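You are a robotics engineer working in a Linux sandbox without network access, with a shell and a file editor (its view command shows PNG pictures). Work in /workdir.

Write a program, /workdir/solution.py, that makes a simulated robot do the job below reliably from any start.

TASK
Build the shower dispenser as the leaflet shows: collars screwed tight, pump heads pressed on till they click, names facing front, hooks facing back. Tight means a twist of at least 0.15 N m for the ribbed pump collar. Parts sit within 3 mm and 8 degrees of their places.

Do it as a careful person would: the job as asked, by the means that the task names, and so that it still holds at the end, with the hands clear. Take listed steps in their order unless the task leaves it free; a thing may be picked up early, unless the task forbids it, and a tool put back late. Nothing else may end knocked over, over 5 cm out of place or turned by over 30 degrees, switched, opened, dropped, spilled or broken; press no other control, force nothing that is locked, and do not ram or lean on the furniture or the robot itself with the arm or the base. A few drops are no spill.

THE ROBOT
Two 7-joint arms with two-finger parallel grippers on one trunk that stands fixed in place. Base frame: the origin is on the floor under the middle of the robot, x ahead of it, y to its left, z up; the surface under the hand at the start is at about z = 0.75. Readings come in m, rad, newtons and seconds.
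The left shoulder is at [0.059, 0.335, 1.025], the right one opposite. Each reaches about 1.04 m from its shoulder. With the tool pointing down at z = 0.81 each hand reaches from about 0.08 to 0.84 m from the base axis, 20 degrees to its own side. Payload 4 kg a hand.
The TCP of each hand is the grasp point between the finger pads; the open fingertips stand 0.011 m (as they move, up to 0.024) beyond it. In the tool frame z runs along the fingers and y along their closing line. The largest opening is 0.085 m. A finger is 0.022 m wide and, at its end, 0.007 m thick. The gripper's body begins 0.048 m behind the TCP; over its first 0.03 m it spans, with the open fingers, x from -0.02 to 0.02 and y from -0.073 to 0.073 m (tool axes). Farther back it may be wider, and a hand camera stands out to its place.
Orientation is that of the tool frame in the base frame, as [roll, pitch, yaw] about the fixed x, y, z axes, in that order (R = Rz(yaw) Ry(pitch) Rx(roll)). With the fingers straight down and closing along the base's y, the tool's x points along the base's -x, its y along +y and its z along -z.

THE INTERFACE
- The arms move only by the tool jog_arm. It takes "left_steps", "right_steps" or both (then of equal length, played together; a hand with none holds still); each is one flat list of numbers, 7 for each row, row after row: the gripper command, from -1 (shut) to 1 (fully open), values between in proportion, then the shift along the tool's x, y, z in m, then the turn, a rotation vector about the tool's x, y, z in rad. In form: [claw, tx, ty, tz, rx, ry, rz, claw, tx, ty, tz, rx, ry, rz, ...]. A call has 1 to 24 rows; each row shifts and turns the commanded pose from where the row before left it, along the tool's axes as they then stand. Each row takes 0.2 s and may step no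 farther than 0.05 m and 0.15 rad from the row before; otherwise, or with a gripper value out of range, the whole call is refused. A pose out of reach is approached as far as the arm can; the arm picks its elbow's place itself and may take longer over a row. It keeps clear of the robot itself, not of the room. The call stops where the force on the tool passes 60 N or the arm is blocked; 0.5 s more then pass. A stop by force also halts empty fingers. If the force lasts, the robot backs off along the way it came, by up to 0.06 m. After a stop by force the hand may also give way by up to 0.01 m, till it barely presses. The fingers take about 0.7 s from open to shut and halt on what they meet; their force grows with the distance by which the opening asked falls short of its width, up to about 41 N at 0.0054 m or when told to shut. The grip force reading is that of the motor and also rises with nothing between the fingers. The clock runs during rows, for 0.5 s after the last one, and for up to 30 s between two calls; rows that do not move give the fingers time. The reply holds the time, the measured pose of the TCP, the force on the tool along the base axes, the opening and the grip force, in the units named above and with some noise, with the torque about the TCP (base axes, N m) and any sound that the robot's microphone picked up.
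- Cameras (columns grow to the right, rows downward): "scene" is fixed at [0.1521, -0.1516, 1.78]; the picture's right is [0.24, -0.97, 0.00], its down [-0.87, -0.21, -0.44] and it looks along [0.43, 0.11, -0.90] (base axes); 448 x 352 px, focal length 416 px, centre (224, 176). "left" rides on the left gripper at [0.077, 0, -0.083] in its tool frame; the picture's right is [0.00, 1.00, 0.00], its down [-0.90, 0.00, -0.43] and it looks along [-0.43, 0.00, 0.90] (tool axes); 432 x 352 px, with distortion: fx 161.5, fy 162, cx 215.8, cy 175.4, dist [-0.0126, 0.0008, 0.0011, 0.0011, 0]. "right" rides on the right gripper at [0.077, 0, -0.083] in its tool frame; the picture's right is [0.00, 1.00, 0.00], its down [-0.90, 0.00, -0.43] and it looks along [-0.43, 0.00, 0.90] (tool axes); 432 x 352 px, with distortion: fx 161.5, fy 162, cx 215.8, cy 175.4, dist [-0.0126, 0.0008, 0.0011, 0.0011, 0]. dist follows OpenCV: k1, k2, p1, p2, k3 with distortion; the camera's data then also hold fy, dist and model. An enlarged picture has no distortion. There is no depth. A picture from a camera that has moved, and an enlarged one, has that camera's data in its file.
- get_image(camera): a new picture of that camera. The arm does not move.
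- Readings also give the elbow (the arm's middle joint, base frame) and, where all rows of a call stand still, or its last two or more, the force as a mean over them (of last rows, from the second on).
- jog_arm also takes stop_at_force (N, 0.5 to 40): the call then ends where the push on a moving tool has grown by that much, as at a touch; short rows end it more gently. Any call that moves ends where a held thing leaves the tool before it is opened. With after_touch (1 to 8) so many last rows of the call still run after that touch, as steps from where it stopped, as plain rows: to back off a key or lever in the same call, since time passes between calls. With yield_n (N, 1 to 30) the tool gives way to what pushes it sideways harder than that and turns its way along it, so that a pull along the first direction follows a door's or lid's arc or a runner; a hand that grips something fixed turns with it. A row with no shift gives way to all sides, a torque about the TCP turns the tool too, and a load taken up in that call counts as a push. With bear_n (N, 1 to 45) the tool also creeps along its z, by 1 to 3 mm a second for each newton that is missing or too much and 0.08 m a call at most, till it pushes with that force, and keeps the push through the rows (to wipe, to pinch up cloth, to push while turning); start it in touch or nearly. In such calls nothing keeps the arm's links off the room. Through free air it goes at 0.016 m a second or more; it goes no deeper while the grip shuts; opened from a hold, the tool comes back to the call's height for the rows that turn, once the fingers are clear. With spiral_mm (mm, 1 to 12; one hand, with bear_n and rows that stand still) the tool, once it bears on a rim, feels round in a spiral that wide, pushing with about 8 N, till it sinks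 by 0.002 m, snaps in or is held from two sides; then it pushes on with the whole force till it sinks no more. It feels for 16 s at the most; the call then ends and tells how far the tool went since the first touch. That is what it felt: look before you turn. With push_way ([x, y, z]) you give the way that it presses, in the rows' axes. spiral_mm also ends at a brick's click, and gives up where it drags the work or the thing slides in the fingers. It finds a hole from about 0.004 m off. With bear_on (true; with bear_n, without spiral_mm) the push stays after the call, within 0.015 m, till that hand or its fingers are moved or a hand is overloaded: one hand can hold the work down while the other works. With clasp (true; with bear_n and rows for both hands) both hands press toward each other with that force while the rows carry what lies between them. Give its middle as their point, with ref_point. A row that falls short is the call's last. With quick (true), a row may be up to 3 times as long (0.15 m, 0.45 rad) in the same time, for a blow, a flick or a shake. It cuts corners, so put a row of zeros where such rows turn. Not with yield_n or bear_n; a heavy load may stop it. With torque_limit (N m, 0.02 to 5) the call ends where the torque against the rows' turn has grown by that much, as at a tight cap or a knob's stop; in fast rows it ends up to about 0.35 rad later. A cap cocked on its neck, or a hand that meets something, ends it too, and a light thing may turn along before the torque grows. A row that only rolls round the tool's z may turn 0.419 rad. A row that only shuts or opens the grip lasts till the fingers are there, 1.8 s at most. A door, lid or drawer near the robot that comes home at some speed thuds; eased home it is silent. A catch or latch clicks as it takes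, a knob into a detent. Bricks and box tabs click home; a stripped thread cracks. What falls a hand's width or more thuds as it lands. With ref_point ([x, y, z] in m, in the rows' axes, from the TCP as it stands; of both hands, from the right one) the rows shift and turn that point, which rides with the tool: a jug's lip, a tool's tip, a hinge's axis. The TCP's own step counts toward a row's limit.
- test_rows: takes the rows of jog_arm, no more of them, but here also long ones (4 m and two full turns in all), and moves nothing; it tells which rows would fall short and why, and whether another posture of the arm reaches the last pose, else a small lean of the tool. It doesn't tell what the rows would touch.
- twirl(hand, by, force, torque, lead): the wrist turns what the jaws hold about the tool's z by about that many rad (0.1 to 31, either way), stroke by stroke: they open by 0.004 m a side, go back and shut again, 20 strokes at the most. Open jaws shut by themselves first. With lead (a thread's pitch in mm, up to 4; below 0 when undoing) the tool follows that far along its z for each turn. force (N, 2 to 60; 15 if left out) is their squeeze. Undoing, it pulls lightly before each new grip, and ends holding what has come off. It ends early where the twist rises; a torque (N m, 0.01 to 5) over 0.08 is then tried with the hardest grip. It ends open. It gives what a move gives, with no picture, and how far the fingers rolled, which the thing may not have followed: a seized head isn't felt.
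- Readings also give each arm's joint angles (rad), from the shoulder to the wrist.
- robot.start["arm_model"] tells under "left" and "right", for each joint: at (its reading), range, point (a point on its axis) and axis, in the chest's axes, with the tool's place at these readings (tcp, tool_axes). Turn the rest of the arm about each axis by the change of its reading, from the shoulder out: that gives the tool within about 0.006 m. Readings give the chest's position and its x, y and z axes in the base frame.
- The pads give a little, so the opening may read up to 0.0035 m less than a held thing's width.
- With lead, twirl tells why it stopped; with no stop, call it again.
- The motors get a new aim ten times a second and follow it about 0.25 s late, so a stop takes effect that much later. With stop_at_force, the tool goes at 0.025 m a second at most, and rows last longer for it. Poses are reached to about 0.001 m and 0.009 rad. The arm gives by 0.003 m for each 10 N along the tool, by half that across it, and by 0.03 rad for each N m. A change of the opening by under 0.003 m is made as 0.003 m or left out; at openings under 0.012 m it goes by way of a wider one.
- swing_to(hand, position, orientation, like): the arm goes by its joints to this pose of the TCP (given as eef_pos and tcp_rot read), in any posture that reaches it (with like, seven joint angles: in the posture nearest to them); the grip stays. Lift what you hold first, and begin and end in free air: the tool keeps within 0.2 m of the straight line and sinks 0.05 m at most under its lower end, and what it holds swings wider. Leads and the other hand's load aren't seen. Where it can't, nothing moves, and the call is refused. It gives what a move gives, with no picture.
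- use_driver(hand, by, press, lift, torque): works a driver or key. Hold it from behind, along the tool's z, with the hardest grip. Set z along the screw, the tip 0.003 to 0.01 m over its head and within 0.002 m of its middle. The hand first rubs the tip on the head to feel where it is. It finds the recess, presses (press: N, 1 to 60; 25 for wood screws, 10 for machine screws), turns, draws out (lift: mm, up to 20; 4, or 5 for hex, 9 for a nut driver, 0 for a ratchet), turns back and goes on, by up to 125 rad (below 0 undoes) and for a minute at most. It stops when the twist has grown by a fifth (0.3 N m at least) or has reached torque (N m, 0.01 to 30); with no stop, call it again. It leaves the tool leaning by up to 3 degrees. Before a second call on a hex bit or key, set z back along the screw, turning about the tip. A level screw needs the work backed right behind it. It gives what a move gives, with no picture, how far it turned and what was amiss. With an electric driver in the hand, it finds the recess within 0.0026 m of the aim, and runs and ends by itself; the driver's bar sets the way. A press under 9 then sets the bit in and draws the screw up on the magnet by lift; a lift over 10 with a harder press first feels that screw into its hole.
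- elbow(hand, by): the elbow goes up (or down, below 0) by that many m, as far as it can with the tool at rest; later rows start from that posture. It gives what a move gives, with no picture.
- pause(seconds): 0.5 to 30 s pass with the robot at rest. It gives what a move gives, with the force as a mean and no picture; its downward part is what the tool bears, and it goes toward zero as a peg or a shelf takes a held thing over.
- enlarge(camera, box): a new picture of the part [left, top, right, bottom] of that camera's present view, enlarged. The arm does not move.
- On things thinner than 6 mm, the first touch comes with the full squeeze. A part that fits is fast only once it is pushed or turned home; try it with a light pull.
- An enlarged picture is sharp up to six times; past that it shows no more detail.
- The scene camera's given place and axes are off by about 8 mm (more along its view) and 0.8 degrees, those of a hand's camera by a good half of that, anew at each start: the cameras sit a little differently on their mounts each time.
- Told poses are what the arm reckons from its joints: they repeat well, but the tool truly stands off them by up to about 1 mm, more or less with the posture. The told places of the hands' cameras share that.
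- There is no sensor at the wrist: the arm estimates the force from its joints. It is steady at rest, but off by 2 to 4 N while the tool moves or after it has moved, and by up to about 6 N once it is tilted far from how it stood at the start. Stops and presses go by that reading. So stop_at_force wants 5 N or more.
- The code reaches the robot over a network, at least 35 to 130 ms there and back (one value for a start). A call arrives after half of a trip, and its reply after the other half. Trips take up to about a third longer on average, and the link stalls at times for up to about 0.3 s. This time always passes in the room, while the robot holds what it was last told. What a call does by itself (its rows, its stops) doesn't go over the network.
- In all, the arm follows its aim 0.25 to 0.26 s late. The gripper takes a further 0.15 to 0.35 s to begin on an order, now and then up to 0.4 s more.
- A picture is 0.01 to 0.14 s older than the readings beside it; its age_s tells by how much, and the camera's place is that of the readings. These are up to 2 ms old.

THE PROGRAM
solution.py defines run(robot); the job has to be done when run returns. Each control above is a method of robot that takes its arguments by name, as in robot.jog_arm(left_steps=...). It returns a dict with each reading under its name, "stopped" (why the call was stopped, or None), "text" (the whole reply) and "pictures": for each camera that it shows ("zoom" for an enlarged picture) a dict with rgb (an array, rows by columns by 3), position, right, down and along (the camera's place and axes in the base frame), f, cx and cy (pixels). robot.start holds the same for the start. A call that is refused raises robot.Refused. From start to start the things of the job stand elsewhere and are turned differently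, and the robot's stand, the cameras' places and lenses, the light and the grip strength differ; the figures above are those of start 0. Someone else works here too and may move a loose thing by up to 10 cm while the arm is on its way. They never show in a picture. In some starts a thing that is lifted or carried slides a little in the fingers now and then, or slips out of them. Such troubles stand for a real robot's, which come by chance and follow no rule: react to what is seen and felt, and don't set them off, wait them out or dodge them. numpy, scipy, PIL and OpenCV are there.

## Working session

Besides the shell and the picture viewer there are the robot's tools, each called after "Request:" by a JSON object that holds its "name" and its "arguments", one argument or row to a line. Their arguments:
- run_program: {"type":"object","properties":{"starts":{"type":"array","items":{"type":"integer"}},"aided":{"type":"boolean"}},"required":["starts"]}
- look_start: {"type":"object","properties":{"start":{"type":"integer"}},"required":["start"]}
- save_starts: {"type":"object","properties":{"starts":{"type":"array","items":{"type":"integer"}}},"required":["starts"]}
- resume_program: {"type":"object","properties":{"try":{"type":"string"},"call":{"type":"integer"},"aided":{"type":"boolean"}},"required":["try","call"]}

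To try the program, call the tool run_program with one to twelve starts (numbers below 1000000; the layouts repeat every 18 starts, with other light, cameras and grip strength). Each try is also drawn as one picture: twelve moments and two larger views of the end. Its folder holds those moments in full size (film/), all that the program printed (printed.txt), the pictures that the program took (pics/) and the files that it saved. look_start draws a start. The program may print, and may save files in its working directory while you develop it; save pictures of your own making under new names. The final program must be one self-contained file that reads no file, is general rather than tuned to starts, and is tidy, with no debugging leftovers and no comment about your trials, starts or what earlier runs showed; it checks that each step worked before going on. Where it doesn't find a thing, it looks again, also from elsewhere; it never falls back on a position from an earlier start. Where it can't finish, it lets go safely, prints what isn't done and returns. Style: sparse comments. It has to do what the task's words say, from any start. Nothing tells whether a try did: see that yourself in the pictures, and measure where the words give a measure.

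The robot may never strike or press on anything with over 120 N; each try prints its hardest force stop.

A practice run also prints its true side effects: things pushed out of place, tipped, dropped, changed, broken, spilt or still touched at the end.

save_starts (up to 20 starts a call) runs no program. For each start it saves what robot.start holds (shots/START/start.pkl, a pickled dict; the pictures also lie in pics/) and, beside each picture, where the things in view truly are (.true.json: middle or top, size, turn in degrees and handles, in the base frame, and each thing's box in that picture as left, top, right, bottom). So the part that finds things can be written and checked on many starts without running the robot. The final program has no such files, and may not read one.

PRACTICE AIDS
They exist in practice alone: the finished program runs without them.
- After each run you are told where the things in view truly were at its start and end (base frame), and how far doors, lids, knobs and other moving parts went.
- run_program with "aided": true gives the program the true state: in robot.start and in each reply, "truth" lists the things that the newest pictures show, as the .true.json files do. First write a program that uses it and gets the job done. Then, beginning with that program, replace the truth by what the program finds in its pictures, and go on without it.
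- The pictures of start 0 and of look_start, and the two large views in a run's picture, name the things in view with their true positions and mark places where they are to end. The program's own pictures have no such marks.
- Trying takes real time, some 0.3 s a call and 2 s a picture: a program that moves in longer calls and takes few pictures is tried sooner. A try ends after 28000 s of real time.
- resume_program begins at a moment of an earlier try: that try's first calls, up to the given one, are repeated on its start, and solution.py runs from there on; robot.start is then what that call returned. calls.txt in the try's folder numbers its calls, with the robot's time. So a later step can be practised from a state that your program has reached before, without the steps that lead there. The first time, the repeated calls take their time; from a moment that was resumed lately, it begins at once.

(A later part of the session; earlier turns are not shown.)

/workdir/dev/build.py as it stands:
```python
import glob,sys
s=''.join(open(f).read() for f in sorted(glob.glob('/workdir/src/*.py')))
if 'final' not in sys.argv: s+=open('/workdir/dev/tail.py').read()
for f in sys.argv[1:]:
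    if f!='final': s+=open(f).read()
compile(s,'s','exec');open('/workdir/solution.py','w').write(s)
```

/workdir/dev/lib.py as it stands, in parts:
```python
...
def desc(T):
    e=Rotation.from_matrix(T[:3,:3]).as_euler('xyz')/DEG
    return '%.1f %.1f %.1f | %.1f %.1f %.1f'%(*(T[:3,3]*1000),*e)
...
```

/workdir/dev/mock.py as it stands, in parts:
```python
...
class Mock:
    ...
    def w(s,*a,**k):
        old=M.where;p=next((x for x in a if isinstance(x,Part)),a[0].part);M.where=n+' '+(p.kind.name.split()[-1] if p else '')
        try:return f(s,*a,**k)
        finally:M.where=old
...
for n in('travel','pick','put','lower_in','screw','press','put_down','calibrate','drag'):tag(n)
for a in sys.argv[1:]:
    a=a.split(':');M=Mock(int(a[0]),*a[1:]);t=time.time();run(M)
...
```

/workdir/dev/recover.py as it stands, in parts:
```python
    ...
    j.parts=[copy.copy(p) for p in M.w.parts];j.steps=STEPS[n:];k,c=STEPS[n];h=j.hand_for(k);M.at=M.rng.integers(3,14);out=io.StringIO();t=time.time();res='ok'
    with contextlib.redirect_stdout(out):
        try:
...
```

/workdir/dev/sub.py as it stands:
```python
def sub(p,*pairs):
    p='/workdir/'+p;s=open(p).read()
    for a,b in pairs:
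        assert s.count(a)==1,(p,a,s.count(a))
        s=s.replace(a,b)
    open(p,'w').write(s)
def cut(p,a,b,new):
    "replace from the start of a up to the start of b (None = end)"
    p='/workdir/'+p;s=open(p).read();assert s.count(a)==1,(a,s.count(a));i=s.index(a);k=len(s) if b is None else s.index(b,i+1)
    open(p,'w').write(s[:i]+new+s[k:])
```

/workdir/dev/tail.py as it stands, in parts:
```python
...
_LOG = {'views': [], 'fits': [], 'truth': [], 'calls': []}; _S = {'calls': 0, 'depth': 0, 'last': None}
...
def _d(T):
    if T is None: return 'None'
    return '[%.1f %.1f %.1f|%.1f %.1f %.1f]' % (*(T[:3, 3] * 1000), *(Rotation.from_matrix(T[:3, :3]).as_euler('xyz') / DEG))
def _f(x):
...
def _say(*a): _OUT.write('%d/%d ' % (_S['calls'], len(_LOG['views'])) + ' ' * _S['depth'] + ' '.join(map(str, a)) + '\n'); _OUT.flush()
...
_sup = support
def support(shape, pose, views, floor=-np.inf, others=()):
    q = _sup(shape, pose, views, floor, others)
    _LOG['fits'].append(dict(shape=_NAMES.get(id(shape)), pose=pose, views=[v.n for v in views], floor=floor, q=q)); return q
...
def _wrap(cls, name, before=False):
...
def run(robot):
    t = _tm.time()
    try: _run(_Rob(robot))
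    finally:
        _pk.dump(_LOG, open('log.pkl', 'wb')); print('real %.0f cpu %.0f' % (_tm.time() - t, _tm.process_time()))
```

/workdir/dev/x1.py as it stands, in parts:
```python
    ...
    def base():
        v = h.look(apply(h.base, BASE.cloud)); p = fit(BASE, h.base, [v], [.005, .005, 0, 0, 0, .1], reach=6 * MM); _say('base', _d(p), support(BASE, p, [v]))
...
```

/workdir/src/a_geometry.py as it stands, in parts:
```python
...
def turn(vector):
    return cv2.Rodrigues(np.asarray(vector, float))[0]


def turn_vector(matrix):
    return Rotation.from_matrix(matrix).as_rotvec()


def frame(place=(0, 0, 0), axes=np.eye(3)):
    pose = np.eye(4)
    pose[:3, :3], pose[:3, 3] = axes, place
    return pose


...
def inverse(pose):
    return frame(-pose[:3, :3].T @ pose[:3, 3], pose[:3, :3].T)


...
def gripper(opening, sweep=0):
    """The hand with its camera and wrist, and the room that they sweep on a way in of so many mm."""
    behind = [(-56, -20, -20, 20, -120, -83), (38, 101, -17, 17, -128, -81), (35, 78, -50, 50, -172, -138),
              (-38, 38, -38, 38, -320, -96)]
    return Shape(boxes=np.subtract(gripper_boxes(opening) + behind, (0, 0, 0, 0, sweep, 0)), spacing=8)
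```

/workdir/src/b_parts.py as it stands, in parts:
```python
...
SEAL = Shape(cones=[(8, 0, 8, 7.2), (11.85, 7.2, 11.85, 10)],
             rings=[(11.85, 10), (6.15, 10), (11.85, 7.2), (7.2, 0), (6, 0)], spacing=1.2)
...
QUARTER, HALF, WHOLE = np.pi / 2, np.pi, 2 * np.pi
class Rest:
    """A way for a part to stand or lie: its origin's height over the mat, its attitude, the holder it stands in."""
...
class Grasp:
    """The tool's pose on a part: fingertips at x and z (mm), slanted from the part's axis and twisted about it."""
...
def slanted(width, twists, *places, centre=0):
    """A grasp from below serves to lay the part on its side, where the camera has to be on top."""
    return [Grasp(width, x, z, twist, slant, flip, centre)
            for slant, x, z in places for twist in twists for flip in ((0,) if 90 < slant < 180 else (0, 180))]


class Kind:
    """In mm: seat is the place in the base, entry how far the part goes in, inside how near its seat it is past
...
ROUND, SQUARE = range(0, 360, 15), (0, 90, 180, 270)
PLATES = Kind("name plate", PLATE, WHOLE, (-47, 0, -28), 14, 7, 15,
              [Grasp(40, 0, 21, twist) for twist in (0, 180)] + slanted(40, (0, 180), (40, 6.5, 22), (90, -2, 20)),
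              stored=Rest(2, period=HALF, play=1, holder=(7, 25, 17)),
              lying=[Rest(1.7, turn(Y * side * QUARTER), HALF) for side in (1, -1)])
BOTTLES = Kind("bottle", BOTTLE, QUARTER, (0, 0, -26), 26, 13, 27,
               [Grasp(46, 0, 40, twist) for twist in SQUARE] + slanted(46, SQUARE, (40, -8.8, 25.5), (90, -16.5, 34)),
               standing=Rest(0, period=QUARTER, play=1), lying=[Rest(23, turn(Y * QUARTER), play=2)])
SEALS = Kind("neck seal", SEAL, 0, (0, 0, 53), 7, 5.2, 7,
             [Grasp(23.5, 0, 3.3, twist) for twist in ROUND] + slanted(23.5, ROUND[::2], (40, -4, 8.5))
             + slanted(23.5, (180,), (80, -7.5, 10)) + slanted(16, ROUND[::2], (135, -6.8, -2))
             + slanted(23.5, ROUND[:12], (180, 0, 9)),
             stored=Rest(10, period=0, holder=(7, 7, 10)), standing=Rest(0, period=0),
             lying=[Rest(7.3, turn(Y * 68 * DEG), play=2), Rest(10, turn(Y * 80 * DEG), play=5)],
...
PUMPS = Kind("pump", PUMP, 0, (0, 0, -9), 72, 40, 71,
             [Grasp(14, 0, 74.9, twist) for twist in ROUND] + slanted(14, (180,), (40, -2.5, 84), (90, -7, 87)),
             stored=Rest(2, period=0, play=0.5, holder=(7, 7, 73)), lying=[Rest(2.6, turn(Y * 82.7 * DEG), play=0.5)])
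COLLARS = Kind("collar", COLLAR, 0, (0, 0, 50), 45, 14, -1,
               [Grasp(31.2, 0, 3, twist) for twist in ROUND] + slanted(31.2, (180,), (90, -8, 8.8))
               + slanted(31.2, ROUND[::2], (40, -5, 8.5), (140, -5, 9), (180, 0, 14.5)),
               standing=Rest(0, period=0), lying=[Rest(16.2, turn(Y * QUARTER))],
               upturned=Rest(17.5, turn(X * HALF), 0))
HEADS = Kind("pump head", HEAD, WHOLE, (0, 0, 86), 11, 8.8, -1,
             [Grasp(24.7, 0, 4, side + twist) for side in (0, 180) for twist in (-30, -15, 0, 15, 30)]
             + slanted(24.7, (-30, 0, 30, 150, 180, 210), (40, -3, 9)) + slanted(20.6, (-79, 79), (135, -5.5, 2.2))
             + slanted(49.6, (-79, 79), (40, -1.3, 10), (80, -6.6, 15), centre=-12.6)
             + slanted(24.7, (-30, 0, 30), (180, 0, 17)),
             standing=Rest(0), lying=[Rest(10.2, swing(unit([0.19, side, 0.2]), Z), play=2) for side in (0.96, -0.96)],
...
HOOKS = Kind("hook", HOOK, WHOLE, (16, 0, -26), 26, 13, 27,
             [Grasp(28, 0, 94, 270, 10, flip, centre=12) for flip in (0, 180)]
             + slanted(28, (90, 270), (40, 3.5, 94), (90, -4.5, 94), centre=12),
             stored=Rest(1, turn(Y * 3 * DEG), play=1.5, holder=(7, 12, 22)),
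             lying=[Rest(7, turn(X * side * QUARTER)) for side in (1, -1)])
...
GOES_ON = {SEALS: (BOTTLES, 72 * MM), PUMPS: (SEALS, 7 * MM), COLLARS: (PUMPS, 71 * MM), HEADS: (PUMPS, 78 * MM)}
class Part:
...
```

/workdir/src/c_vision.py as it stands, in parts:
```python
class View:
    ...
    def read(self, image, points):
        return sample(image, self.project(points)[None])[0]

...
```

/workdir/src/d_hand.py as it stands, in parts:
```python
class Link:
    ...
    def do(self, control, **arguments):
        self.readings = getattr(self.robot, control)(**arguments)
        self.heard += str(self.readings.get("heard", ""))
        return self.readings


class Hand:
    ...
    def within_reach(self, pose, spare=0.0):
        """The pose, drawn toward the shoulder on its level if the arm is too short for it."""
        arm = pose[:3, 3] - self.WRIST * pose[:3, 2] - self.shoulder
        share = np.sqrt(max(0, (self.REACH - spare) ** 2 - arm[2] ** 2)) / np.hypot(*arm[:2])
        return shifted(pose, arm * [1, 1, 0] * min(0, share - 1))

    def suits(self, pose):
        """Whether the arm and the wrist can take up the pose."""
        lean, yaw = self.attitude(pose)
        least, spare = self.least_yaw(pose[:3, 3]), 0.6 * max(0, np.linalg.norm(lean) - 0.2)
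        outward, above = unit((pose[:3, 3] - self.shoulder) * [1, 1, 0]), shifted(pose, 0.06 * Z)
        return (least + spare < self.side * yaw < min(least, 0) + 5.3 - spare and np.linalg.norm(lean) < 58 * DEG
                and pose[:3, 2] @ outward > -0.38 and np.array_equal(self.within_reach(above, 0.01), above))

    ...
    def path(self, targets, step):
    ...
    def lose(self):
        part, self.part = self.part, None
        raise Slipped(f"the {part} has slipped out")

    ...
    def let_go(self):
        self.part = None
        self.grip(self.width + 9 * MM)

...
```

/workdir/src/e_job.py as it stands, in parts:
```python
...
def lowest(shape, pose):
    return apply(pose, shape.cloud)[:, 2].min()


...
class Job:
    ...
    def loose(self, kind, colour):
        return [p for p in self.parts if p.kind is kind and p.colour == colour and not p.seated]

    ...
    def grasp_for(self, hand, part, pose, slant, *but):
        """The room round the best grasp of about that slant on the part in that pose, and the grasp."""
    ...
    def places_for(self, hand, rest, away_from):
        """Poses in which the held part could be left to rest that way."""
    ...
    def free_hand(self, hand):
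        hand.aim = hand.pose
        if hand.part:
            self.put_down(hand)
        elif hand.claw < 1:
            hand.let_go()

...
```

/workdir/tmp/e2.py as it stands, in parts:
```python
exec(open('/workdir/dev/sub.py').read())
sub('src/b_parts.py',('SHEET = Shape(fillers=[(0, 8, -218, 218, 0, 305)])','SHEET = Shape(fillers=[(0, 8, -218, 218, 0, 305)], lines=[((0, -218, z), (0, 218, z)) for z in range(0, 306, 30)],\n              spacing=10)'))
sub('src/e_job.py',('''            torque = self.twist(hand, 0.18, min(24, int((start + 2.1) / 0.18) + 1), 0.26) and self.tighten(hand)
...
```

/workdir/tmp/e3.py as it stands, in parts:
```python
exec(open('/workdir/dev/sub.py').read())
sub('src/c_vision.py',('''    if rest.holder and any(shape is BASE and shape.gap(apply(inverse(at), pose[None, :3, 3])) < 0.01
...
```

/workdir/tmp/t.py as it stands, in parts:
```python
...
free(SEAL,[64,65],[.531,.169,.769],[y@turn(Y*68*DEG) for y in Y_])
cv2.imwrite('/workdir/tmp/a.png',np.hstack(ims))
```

```bash
cd /workdir && export OMP_NUM_THREADS=1; pkill -f recover.py; sleep 1; pkill -f recover.py; timeout 25 python3 - <<'EOF'
import sys
sys.argv=['x']
exec(open('/workdir/dev/mock.py').read())
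M=Mock(1);j=Job(M);j.site=j.left.base=j.right.base=M.w.left.base.copy();j.parts=[];h=j.right
p=Part(COLLARS,frame([.6,-.25,.7775],turn(X*HALF)),COLLARS.upturned,1)
r,g=j.grasp_for(h,p,p.pose,140);print(r,desc(p.pose@g.pose))
h.part=p;h.hold=inverse(g.pose);h.width=g.width;shape=gripper(h.width+.012)
rest=COLLARS.lying[0]
for pose in j.places_for(h,rest,None)[:12]:
    tool=pose@inverse(h.hold);print(desc(pose),desc(tool),(.76-lowest(shape,tool))*1000,h.suits(tool),j.grasp_for(h,p,pose,40)[0],j.grasp_for(h,p,pose,90)[0])
EOF
```

```text
0.03 589.9 -250.0 786.5 | -180.0 40.0 -180.0
422.3 -385.0 776.2 | -0.0 90.0 0.0 413.3 -385.0 786.3 | 180.0 -50.0 0.0 -3.776259796802295 True -1 0.03
423.4 -389.4 776.2 | -30.0 90.0 0.0 415.7 -393.9 786.3 | 180.0 -50.0 30.0 -3.776259796802295 True -1 0.03
426.6 -392.6 776.2 | -60.0 90.0 0.0 422.1 -400.3 786.3 | 180.0 -50.0 60.0 -3.776259796802295 True 0.03 0.03
431.0 -393.8 776.2 | -90.0 90.0 0.0 431.0 -402.7 786.3 | 180.0 -50.0 90.0 -3.776259796802295 True 0.03 0.03
435.4 -392.6 776.2 | -120.0 90.0 0.0 439.9 -400.3 786.3 | 180.0 -50.0 120.0 -3.776259796802295 False 0.03 0.03
438.6 -389.4 776.2 | -150.0 90.0 0.0 446.3 -393.9 786.3 | 180.0 -50.0 150.0 -3.776259796802295 False 0.03 0.03
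439.8 -385.0 776.2 | -180.0 90.0 0.0 448.7 -385.0 786.3 | 180.0 -50.0 180.0 -3.776259796802295 False 0.03 0.03
438.6 -380.6 776.2 | 150.0 90.0 0.0 446.3 -376.1 786.3 | 180.0 -50.0 -150.0 -3.776259796802295 False 0.03 0.03
435.4 -377.4 776.2 | 120.0 90.0 0.0 439.9 -369.7 786.3 | 180.0 -50.0 -120.0 -3.776259796802295 False 0.03 0.03
431.0 -376.3 776.2 | 90.0 90.0 0.0 431.0 -367.3 786.3 | -180.0 -50.0 -90.0 -3.776259796802295 True 0.03 0.03
426.6 -377.4 776.2 | 60.0 90.0 0.0 422.1 -369.7 786.3 | 180.0 -50.0 -60.0 -3.776259796802295 True -1 0.03
423.4 -380.6 776.2 | 30.0 90.0 0.0 415.7 -376.1 786.3 | 180.0 -50.0 -30.0 -3.776259796802295 True -1 0.03
```

```bash
cd /workdir && export OMP_NUM_THREADS=1; sed -i 's/^    with contextlib.redirect_stdout(out):/    with contextlib.redirect_stdout(sys.stdout if verbose else out):/; /if verbose: print/d' dev/recover.py; timeout 22 python3 -u dev/recover.py collar 1 2 v
```

```text
  dropped collar 561.0 -177.0 777.5 | 180.0 0.0 -122.2
Looking again, as the collar has slipped out.
  put down collar 656.0 -160.0 778.0 | 180.0 -0.0 150.0 tool 656.0 -160.0 786.9 | 180.0 0.0 -180.0
  put down collar 431.0 -115.0 777.9 | 180.0 -0.0 -120.0 tool 420.9 -115.0 786.4 | -180.0 40.0 -180.0
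  put down collar 431.0 -115.0 778.0 | 180.0 -0.0 -120.0 tool 420.9 -115.0 786.6 | 180.0 40.0 180.0
  put down collar 431.0 -115.0 777.9 | 180.0 0.0 -120.0 tool 420.9 -115.0 786.4 | 180.0 40.0 180.0
  put down collar 431.0 -115.0 777.9 | 180.0 0.0 -120.0 tool 420.9 -115.0 786.4 | 180.0 40.0 180.0
  drag collar 431.0 -115.0 801.8 | 180.0 -0.0 -180.0
Looking again, as the collar can't be got at.
  put down collar 431.0 -70.0 778.0 | -180.0 0.0 -120.0 tool 420.9 -70.0 786.9 | -180.0 40.0 180.0
  put down collar 431.0 -70.0 777.9 | -180.0 0.0 -120.0 tool 420.9 -70.0 786.4 | -180.0 40.0 -180.0
```

```bash
cd /workdir && export OMP_NUM_THREADS=1 && cat > tmp/e.py <<'EOF'
exec(open('/workdir/dev/sub.py').read())
cut('src/b_parts.py','SEALS = Kind(','             stored=Rest(10, period=0','''SEALS = Kind("neck seal", SEAL, 0, (0, 0, 53), 7, 5.2, 7,
             [Grasp(23.5, 0, 3.3, twist) for twist in ROUND] + slanted(16, ROUND[::2], (135, -6.8, -2))
             + slanted(23.5, ROUND[::2], (40, -4, 8.5), (80, -7.5, 10), (180, 0, 9)),
''')
cut('src/b_parts.py','               [Grasp(31.2, 0, 3, twist)','               standing=Rest(0, period=0), lying=[Rest(16.2','''               [Grasp(31.2, 0, 3, twist) for twist in ROUND]
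               + slanted(31.2, ROUND[::2], (40, -5, 8.5), (90, -8, 8.8), (140, -5, 9), (180, 0, 14.5)),
''')
EOF
python3 tmp/e.py && (timeout 200 python3 dev/recover.py seal 0 18 > tmp/m1.txt 2>&1 &) ; timeout 250 python3 dev/recover.py collar 0 18 > tmp/m2.txt 2>&1; grep -av 'ok downs [0-3] drags 0 looks [0-2] [0-9]*s *$' tmp/m1.txt tmp/m2.txt | cut -c1-230; wc -l tmp/m?.txt
```

```text
tmp/m1.txt:seal 2 ok downs 2 drags 1 looks 2 5s  
tmp/m2.txt:collar 1 ok downs 4 drags 0 looks 1 11s  
tmp/m2.txt:collar 7 ok downs 4 drags 0 looks 1 10s  
tmp/m2.txt:collar 9 ok downs 1 drags 1 looks 2 4s  
tmp/m2.txt:collar 12 FAIL a collar can't be fitted downs 0 drags 0 looks 17 15s   collar 635.5 128.5 777.5 | 180.0 0.0 75.9
tmp/m2.txt:collar 15 ok downs 4 drags 0 looks 1 9s  
  18 tmp/m1.txt
  18 tmp/m2.txt
  36 total
```

```bash
cd /workdir && export OMP_NUM_THREADS=1; (python3 dev/mock.py 0 1 2 3 4 5 6 7 8 > tmp/b1.txt 2>&1 &) ; python3 dev/mock.py 9 10 11 12 13 14 15 16 17 > tmp/b2.txt 2>&1; sleep 15; grep -v heights tmp/b1.txt tmp/b2.txt | cut -c8-330
```

```text
txt:['0'] calls 381 rows 2962 pics 129 14s {'travel seal / bottle': 11, 'travel seal / base': 11, 'lower_in seal / bottle': 0, 'pick pump / pump': 2, 'put pump / pump': 1}
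txt:['1'] calls 380 rows 2967 pics 129 14s {'lower_in seal / bottle': 0, 'pick pump / pump': 2, 'put pump / pump': 1}
txt:['2'] calls 380 rows 2953 pics 129 14s {'lower_in seal / bottle': 0, 'pick pump / pump': 2, 'put pump / pump': 1}
txt:['3'] calls 380 rows 2962 pics 129 14s {'lower_in seal / bottle': 0, 'pick pump / pump': 2, 'put pump / pump': 1}
txt:['4'] calls 379 rows 2963 pics 129 14s {'lower_in seal / bottle': 0, 'pick pump / pump': 2, 'put pump / pump': 1}
txt:['5'] calls 379 rows 2957 pics 129 13s {'lower_in seal / bottle': 0, 'pick pump / pump': 2, 'put pump / pump': 1}
txt:  put down orange bottle 611.0 235.0 758.9 | -0.0 0.0 0.0 tool 606.0 235.0 800.8 | -180.0 40.0 -180.0
txt:['6'] calls 395 rows 3081 pics 133 14s {'pick bottle / FLOOR': -4, 'travel seal / bottle': 11, 'travel seal / base': 11, 'lower_in seal / bottle': 0, 'pick pump / pump': 2, 'put pump / pump': 1}
txt:['7'] calls 380 rows 2959 pics 129 14s {'lower_in seal / bottle': 0, 'pick pump / pump': 2, 'put pump / pump': 1}
txt:  put down blue bottle 431.0 -80.0 758.9 | -0.0 0.0 -0.0 tool 426.0 -80.0 800.8 | 180.0 40.0 180.0
txt:['8'] calls 394 rows 3087 pics 133 15s {'pick bottle / FLOOR': -4, 'travel seal / bottle': 11, 'travel seal / base': 11, 'lower_in seal / bottle': 0, 'pick pump / pump': 2, 'put pump / pump': 1}
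txt:['9'] calls 381 rows 2976 pics 129 14s {'lower_in seal / bottle': 0, 'pick pump / pump': 2, 'put pump / pump': 1}
txt:  put down blue bottle 611.0 290.0 758.9 | 0.0 0.0 60.0 tool 611.0 290.0 820.4 | -180.0 0.0 -120.0
txt:['10'] calls 391 rows 3033 pics 132 14s {'lower_in seal / bottle': 0, 'pick pump / pump': 2, 'put pump / pump': 1}
txt:  put down green bottle 656.0 105.0 758.9 | -0.0 -0.0 180.0 tool 651.0 105.0 800.8 | 180.0 -40.0 0.0
txt:['11'] calls 395 rows 3097 pics 133 15s {'travel  / bottle': 11, 'travel bottle / sheet': 8, 'lower_in seal / bottle': 0, 'pick pump / pump': 2, 'put pump / pump': 1}
txt:['12'] calls 387 rows 3101 pics 129 14s {'lower_in seal / bottle': 0, 'pick pump / pump': 2, 'put pump / pump': 1, 'travel hook / head': 6, 'travel hook / collar': 10}
txt:['13'] calls 385 rows 3099 pics 129 14s {'lower_in seal / bottle': 0, 'pick pump / pump': 2, 'put pump / pump': 1}
txt:['14'] calls 381 rows 2968 pics 129 13s {'travel  / bottle': 10, 'lower_in seal / bottle': 0, 'pick pump / pump': 2, 'put pump / pump': 1}
txt:['15'] calls 380 rows 2960 pics 129 14s {'lower_in seal / bottle': 0, 'pick pump / pump': 2, 'put pump / pump': 1}
txt:['16'] calls 379 rows 2956 pics 129 14s {'lower_in seal / bottle': 0, 'pick pump / pump': 2, 'put pump / pump': 1}
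txt:['17'] calls 378 rows 2956 pics 129 14s {'lower_in seal / bottle': 0, 'pick pump / pump': 2, 'put pump / pump': 1}
```

```bash
cd /workdir && export OMP_NUM_THREADS=1 && cat > tmp/drop.py <<'EOF'


# ---- forced drops (practice only) ----
_D = {'arm': False, 'plan': None, 'broken': set()}
_KINDS = (PLATES, BOTTLES, SEALS, PUMPS, COLLARS, HEADS, HOOKS)
_go = Hand.go
def _dropgo(self, *targets, step=0.04):
    if _D['arm'] and self.part and len(targets) > 4:
        _D['arm'] = False
        poses = self.path([self.within_reach(t) for t in targets], step)
        k = int(_D['rng'].integers(1, max(2, min(len(poses) - 2, 21))))
        rows = []
        for i, pose in enumerate(poses[:k + 3]):
            s = inverse(self.aim) @ pose
            if i == k: self.claw = float(np.clip((self.width + 0.015) / 0.0425 - 1, -1, 1))
            rows += [self.claw, *s[:3, 3], *turn_vector(s[:3, :3])]; self.aim = pose
        self.link.do('jog_arm', **{self.name + '_steps': [float(v) for v in rows]})
        self.aim = self.pose
        _say('DROP', self.part, 'row', k, 'of', len(poses), _d(self.load)); print('DROP', self.part, _d(self.load))
        self.lose()
    return _go(self, *targets, step=step)
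Hand.go = _dropgo
_mount = Job.mount_part
def _dropmount(self, hand, kind, column):
    if _D['plan'] is None:
        _D['rng'] = np.random.default_rng(_SEED + int(abs(self.link.robot.start['left_eef_pos'][0]) * 1e5))
        _D['plan'] = {(k, int(_D['rng'].choice((-1, 1) if k is HOOKS else (-1, 0, 1)))) for k in _KINDS if k is not BOTTLES or _D['rng'].random() < 0.5}
    if column in _D['broken'] and kind in GOES_ON: return
    _D['arm'] = (kind, column) in _D['plan']; t = _S['calls']; armed = _D['arm']
    try:
        _mount(self, hand, kind, column)
        if armed: print('  fitted after', _S['calls'] - t, 'calls')
    except Trouble as e:
        print('  FAILED', kind.name, column, e)
        if kind not in (PLATES, HOOKS): _D['broken'].add(column)
        try: self.free_hand(hand)
        except Trouble:
            hand.let_go()
Job.mount_part = _dropmount
_search = Job.search
def _logsearch(self, hand, kind, colour, place, height):
    n = len(_LOG['truth']); _search(self, hand, kind, colour, place, height); seen = {}
    for T in _LOG['truth'][n:]:
        for t in (T['things'] if isinstance(T, dict) else T or []):
            if t['name'].split()[-1] == kind.name.split()[-1]: seen[tuple(t['centre'])] = t
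    _say('TRUE', [(t['name'], np.array(t['centre']) * 1000, t['yaw'], t['tilt']) for t in seen.values() if t['centre'][2] < 0.83])
    _say('LOOSE', [(_f(p), p.middle * 1000) for p in self.loose(kind, colour)])
Job.search = _logsearch
for _n in ('drag', 'make_ready'): _wrap(Job, _n, True)
_SEED = 1
EOF
python3 dev/build.py tmp/drop.py && python3 - <<'EOF'
import re
s=open('/workdir/dev/mock.py').read().split("for a in sys.argv[1:]:")[0]
import sys;sys.argv=['x']
exec(s)
import os;os.chdir('/workdir/tmp')
exec(open('/workdir/dev/tail.py').read().replace("q = _sup(shape, pose, views, floor, others)","q=.8"))
exec(open('/workdir/tmp/drop.py').read())
M=Mock(4);run(M)
EOF
```

```text
DROP blue name plate [501.0 -19.6 811.5|0.0 0.0 0.0]
Looking again, as the blue name plate has slipped out.
  fitted after 35 calls
DROP neck seal [641.0 -43.0 801.7|0.0 0.0 0.0]
Looking again, as the neck seal has slipped out.
  fitted after 42 calls
DROP pump [481.0 69.5 851.0|0.0 0.0 0.0]
Looking again, as the pump has slipped out.
  fitted after 36 calls
DROP collar [601.0 -254.5 778.0|0.0 0.0 0.0]
Looking again, as the collar has slipped out.
  fitted after 56 calls
DROP pump head [541.0 11.0 919.0|0.0 0.0 0.0]
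Looking again, as the pump head isn't gripped.
  fitted after 52 calls
DROP hook [564.4 -235.7 799.9|0.0 2.3 -0.0]
Looking again, as the hook has slipped out.
  fitted after 35 calls
real 19 cpu 19
```

```bash
cd /workdir && tail -5 solution.py && ls runs | tail -3
```

```text
    _say('TRUE', [(t['name'], np.array(t['centre']) * 1000, t['yaw'], t['tilt']) for t in seen.values() if t['centre'][2] < 0.83])
    _say('LOOSE', [(_f(p), p.middle * 1000) for p in self.loose(kind, colour)])
Job.search = _logsearch
for _n in ('drag', 'make_ready'): _wrap(Job, _n, True)
_SEED = 1
020_start123
020_start125
021_start1
```

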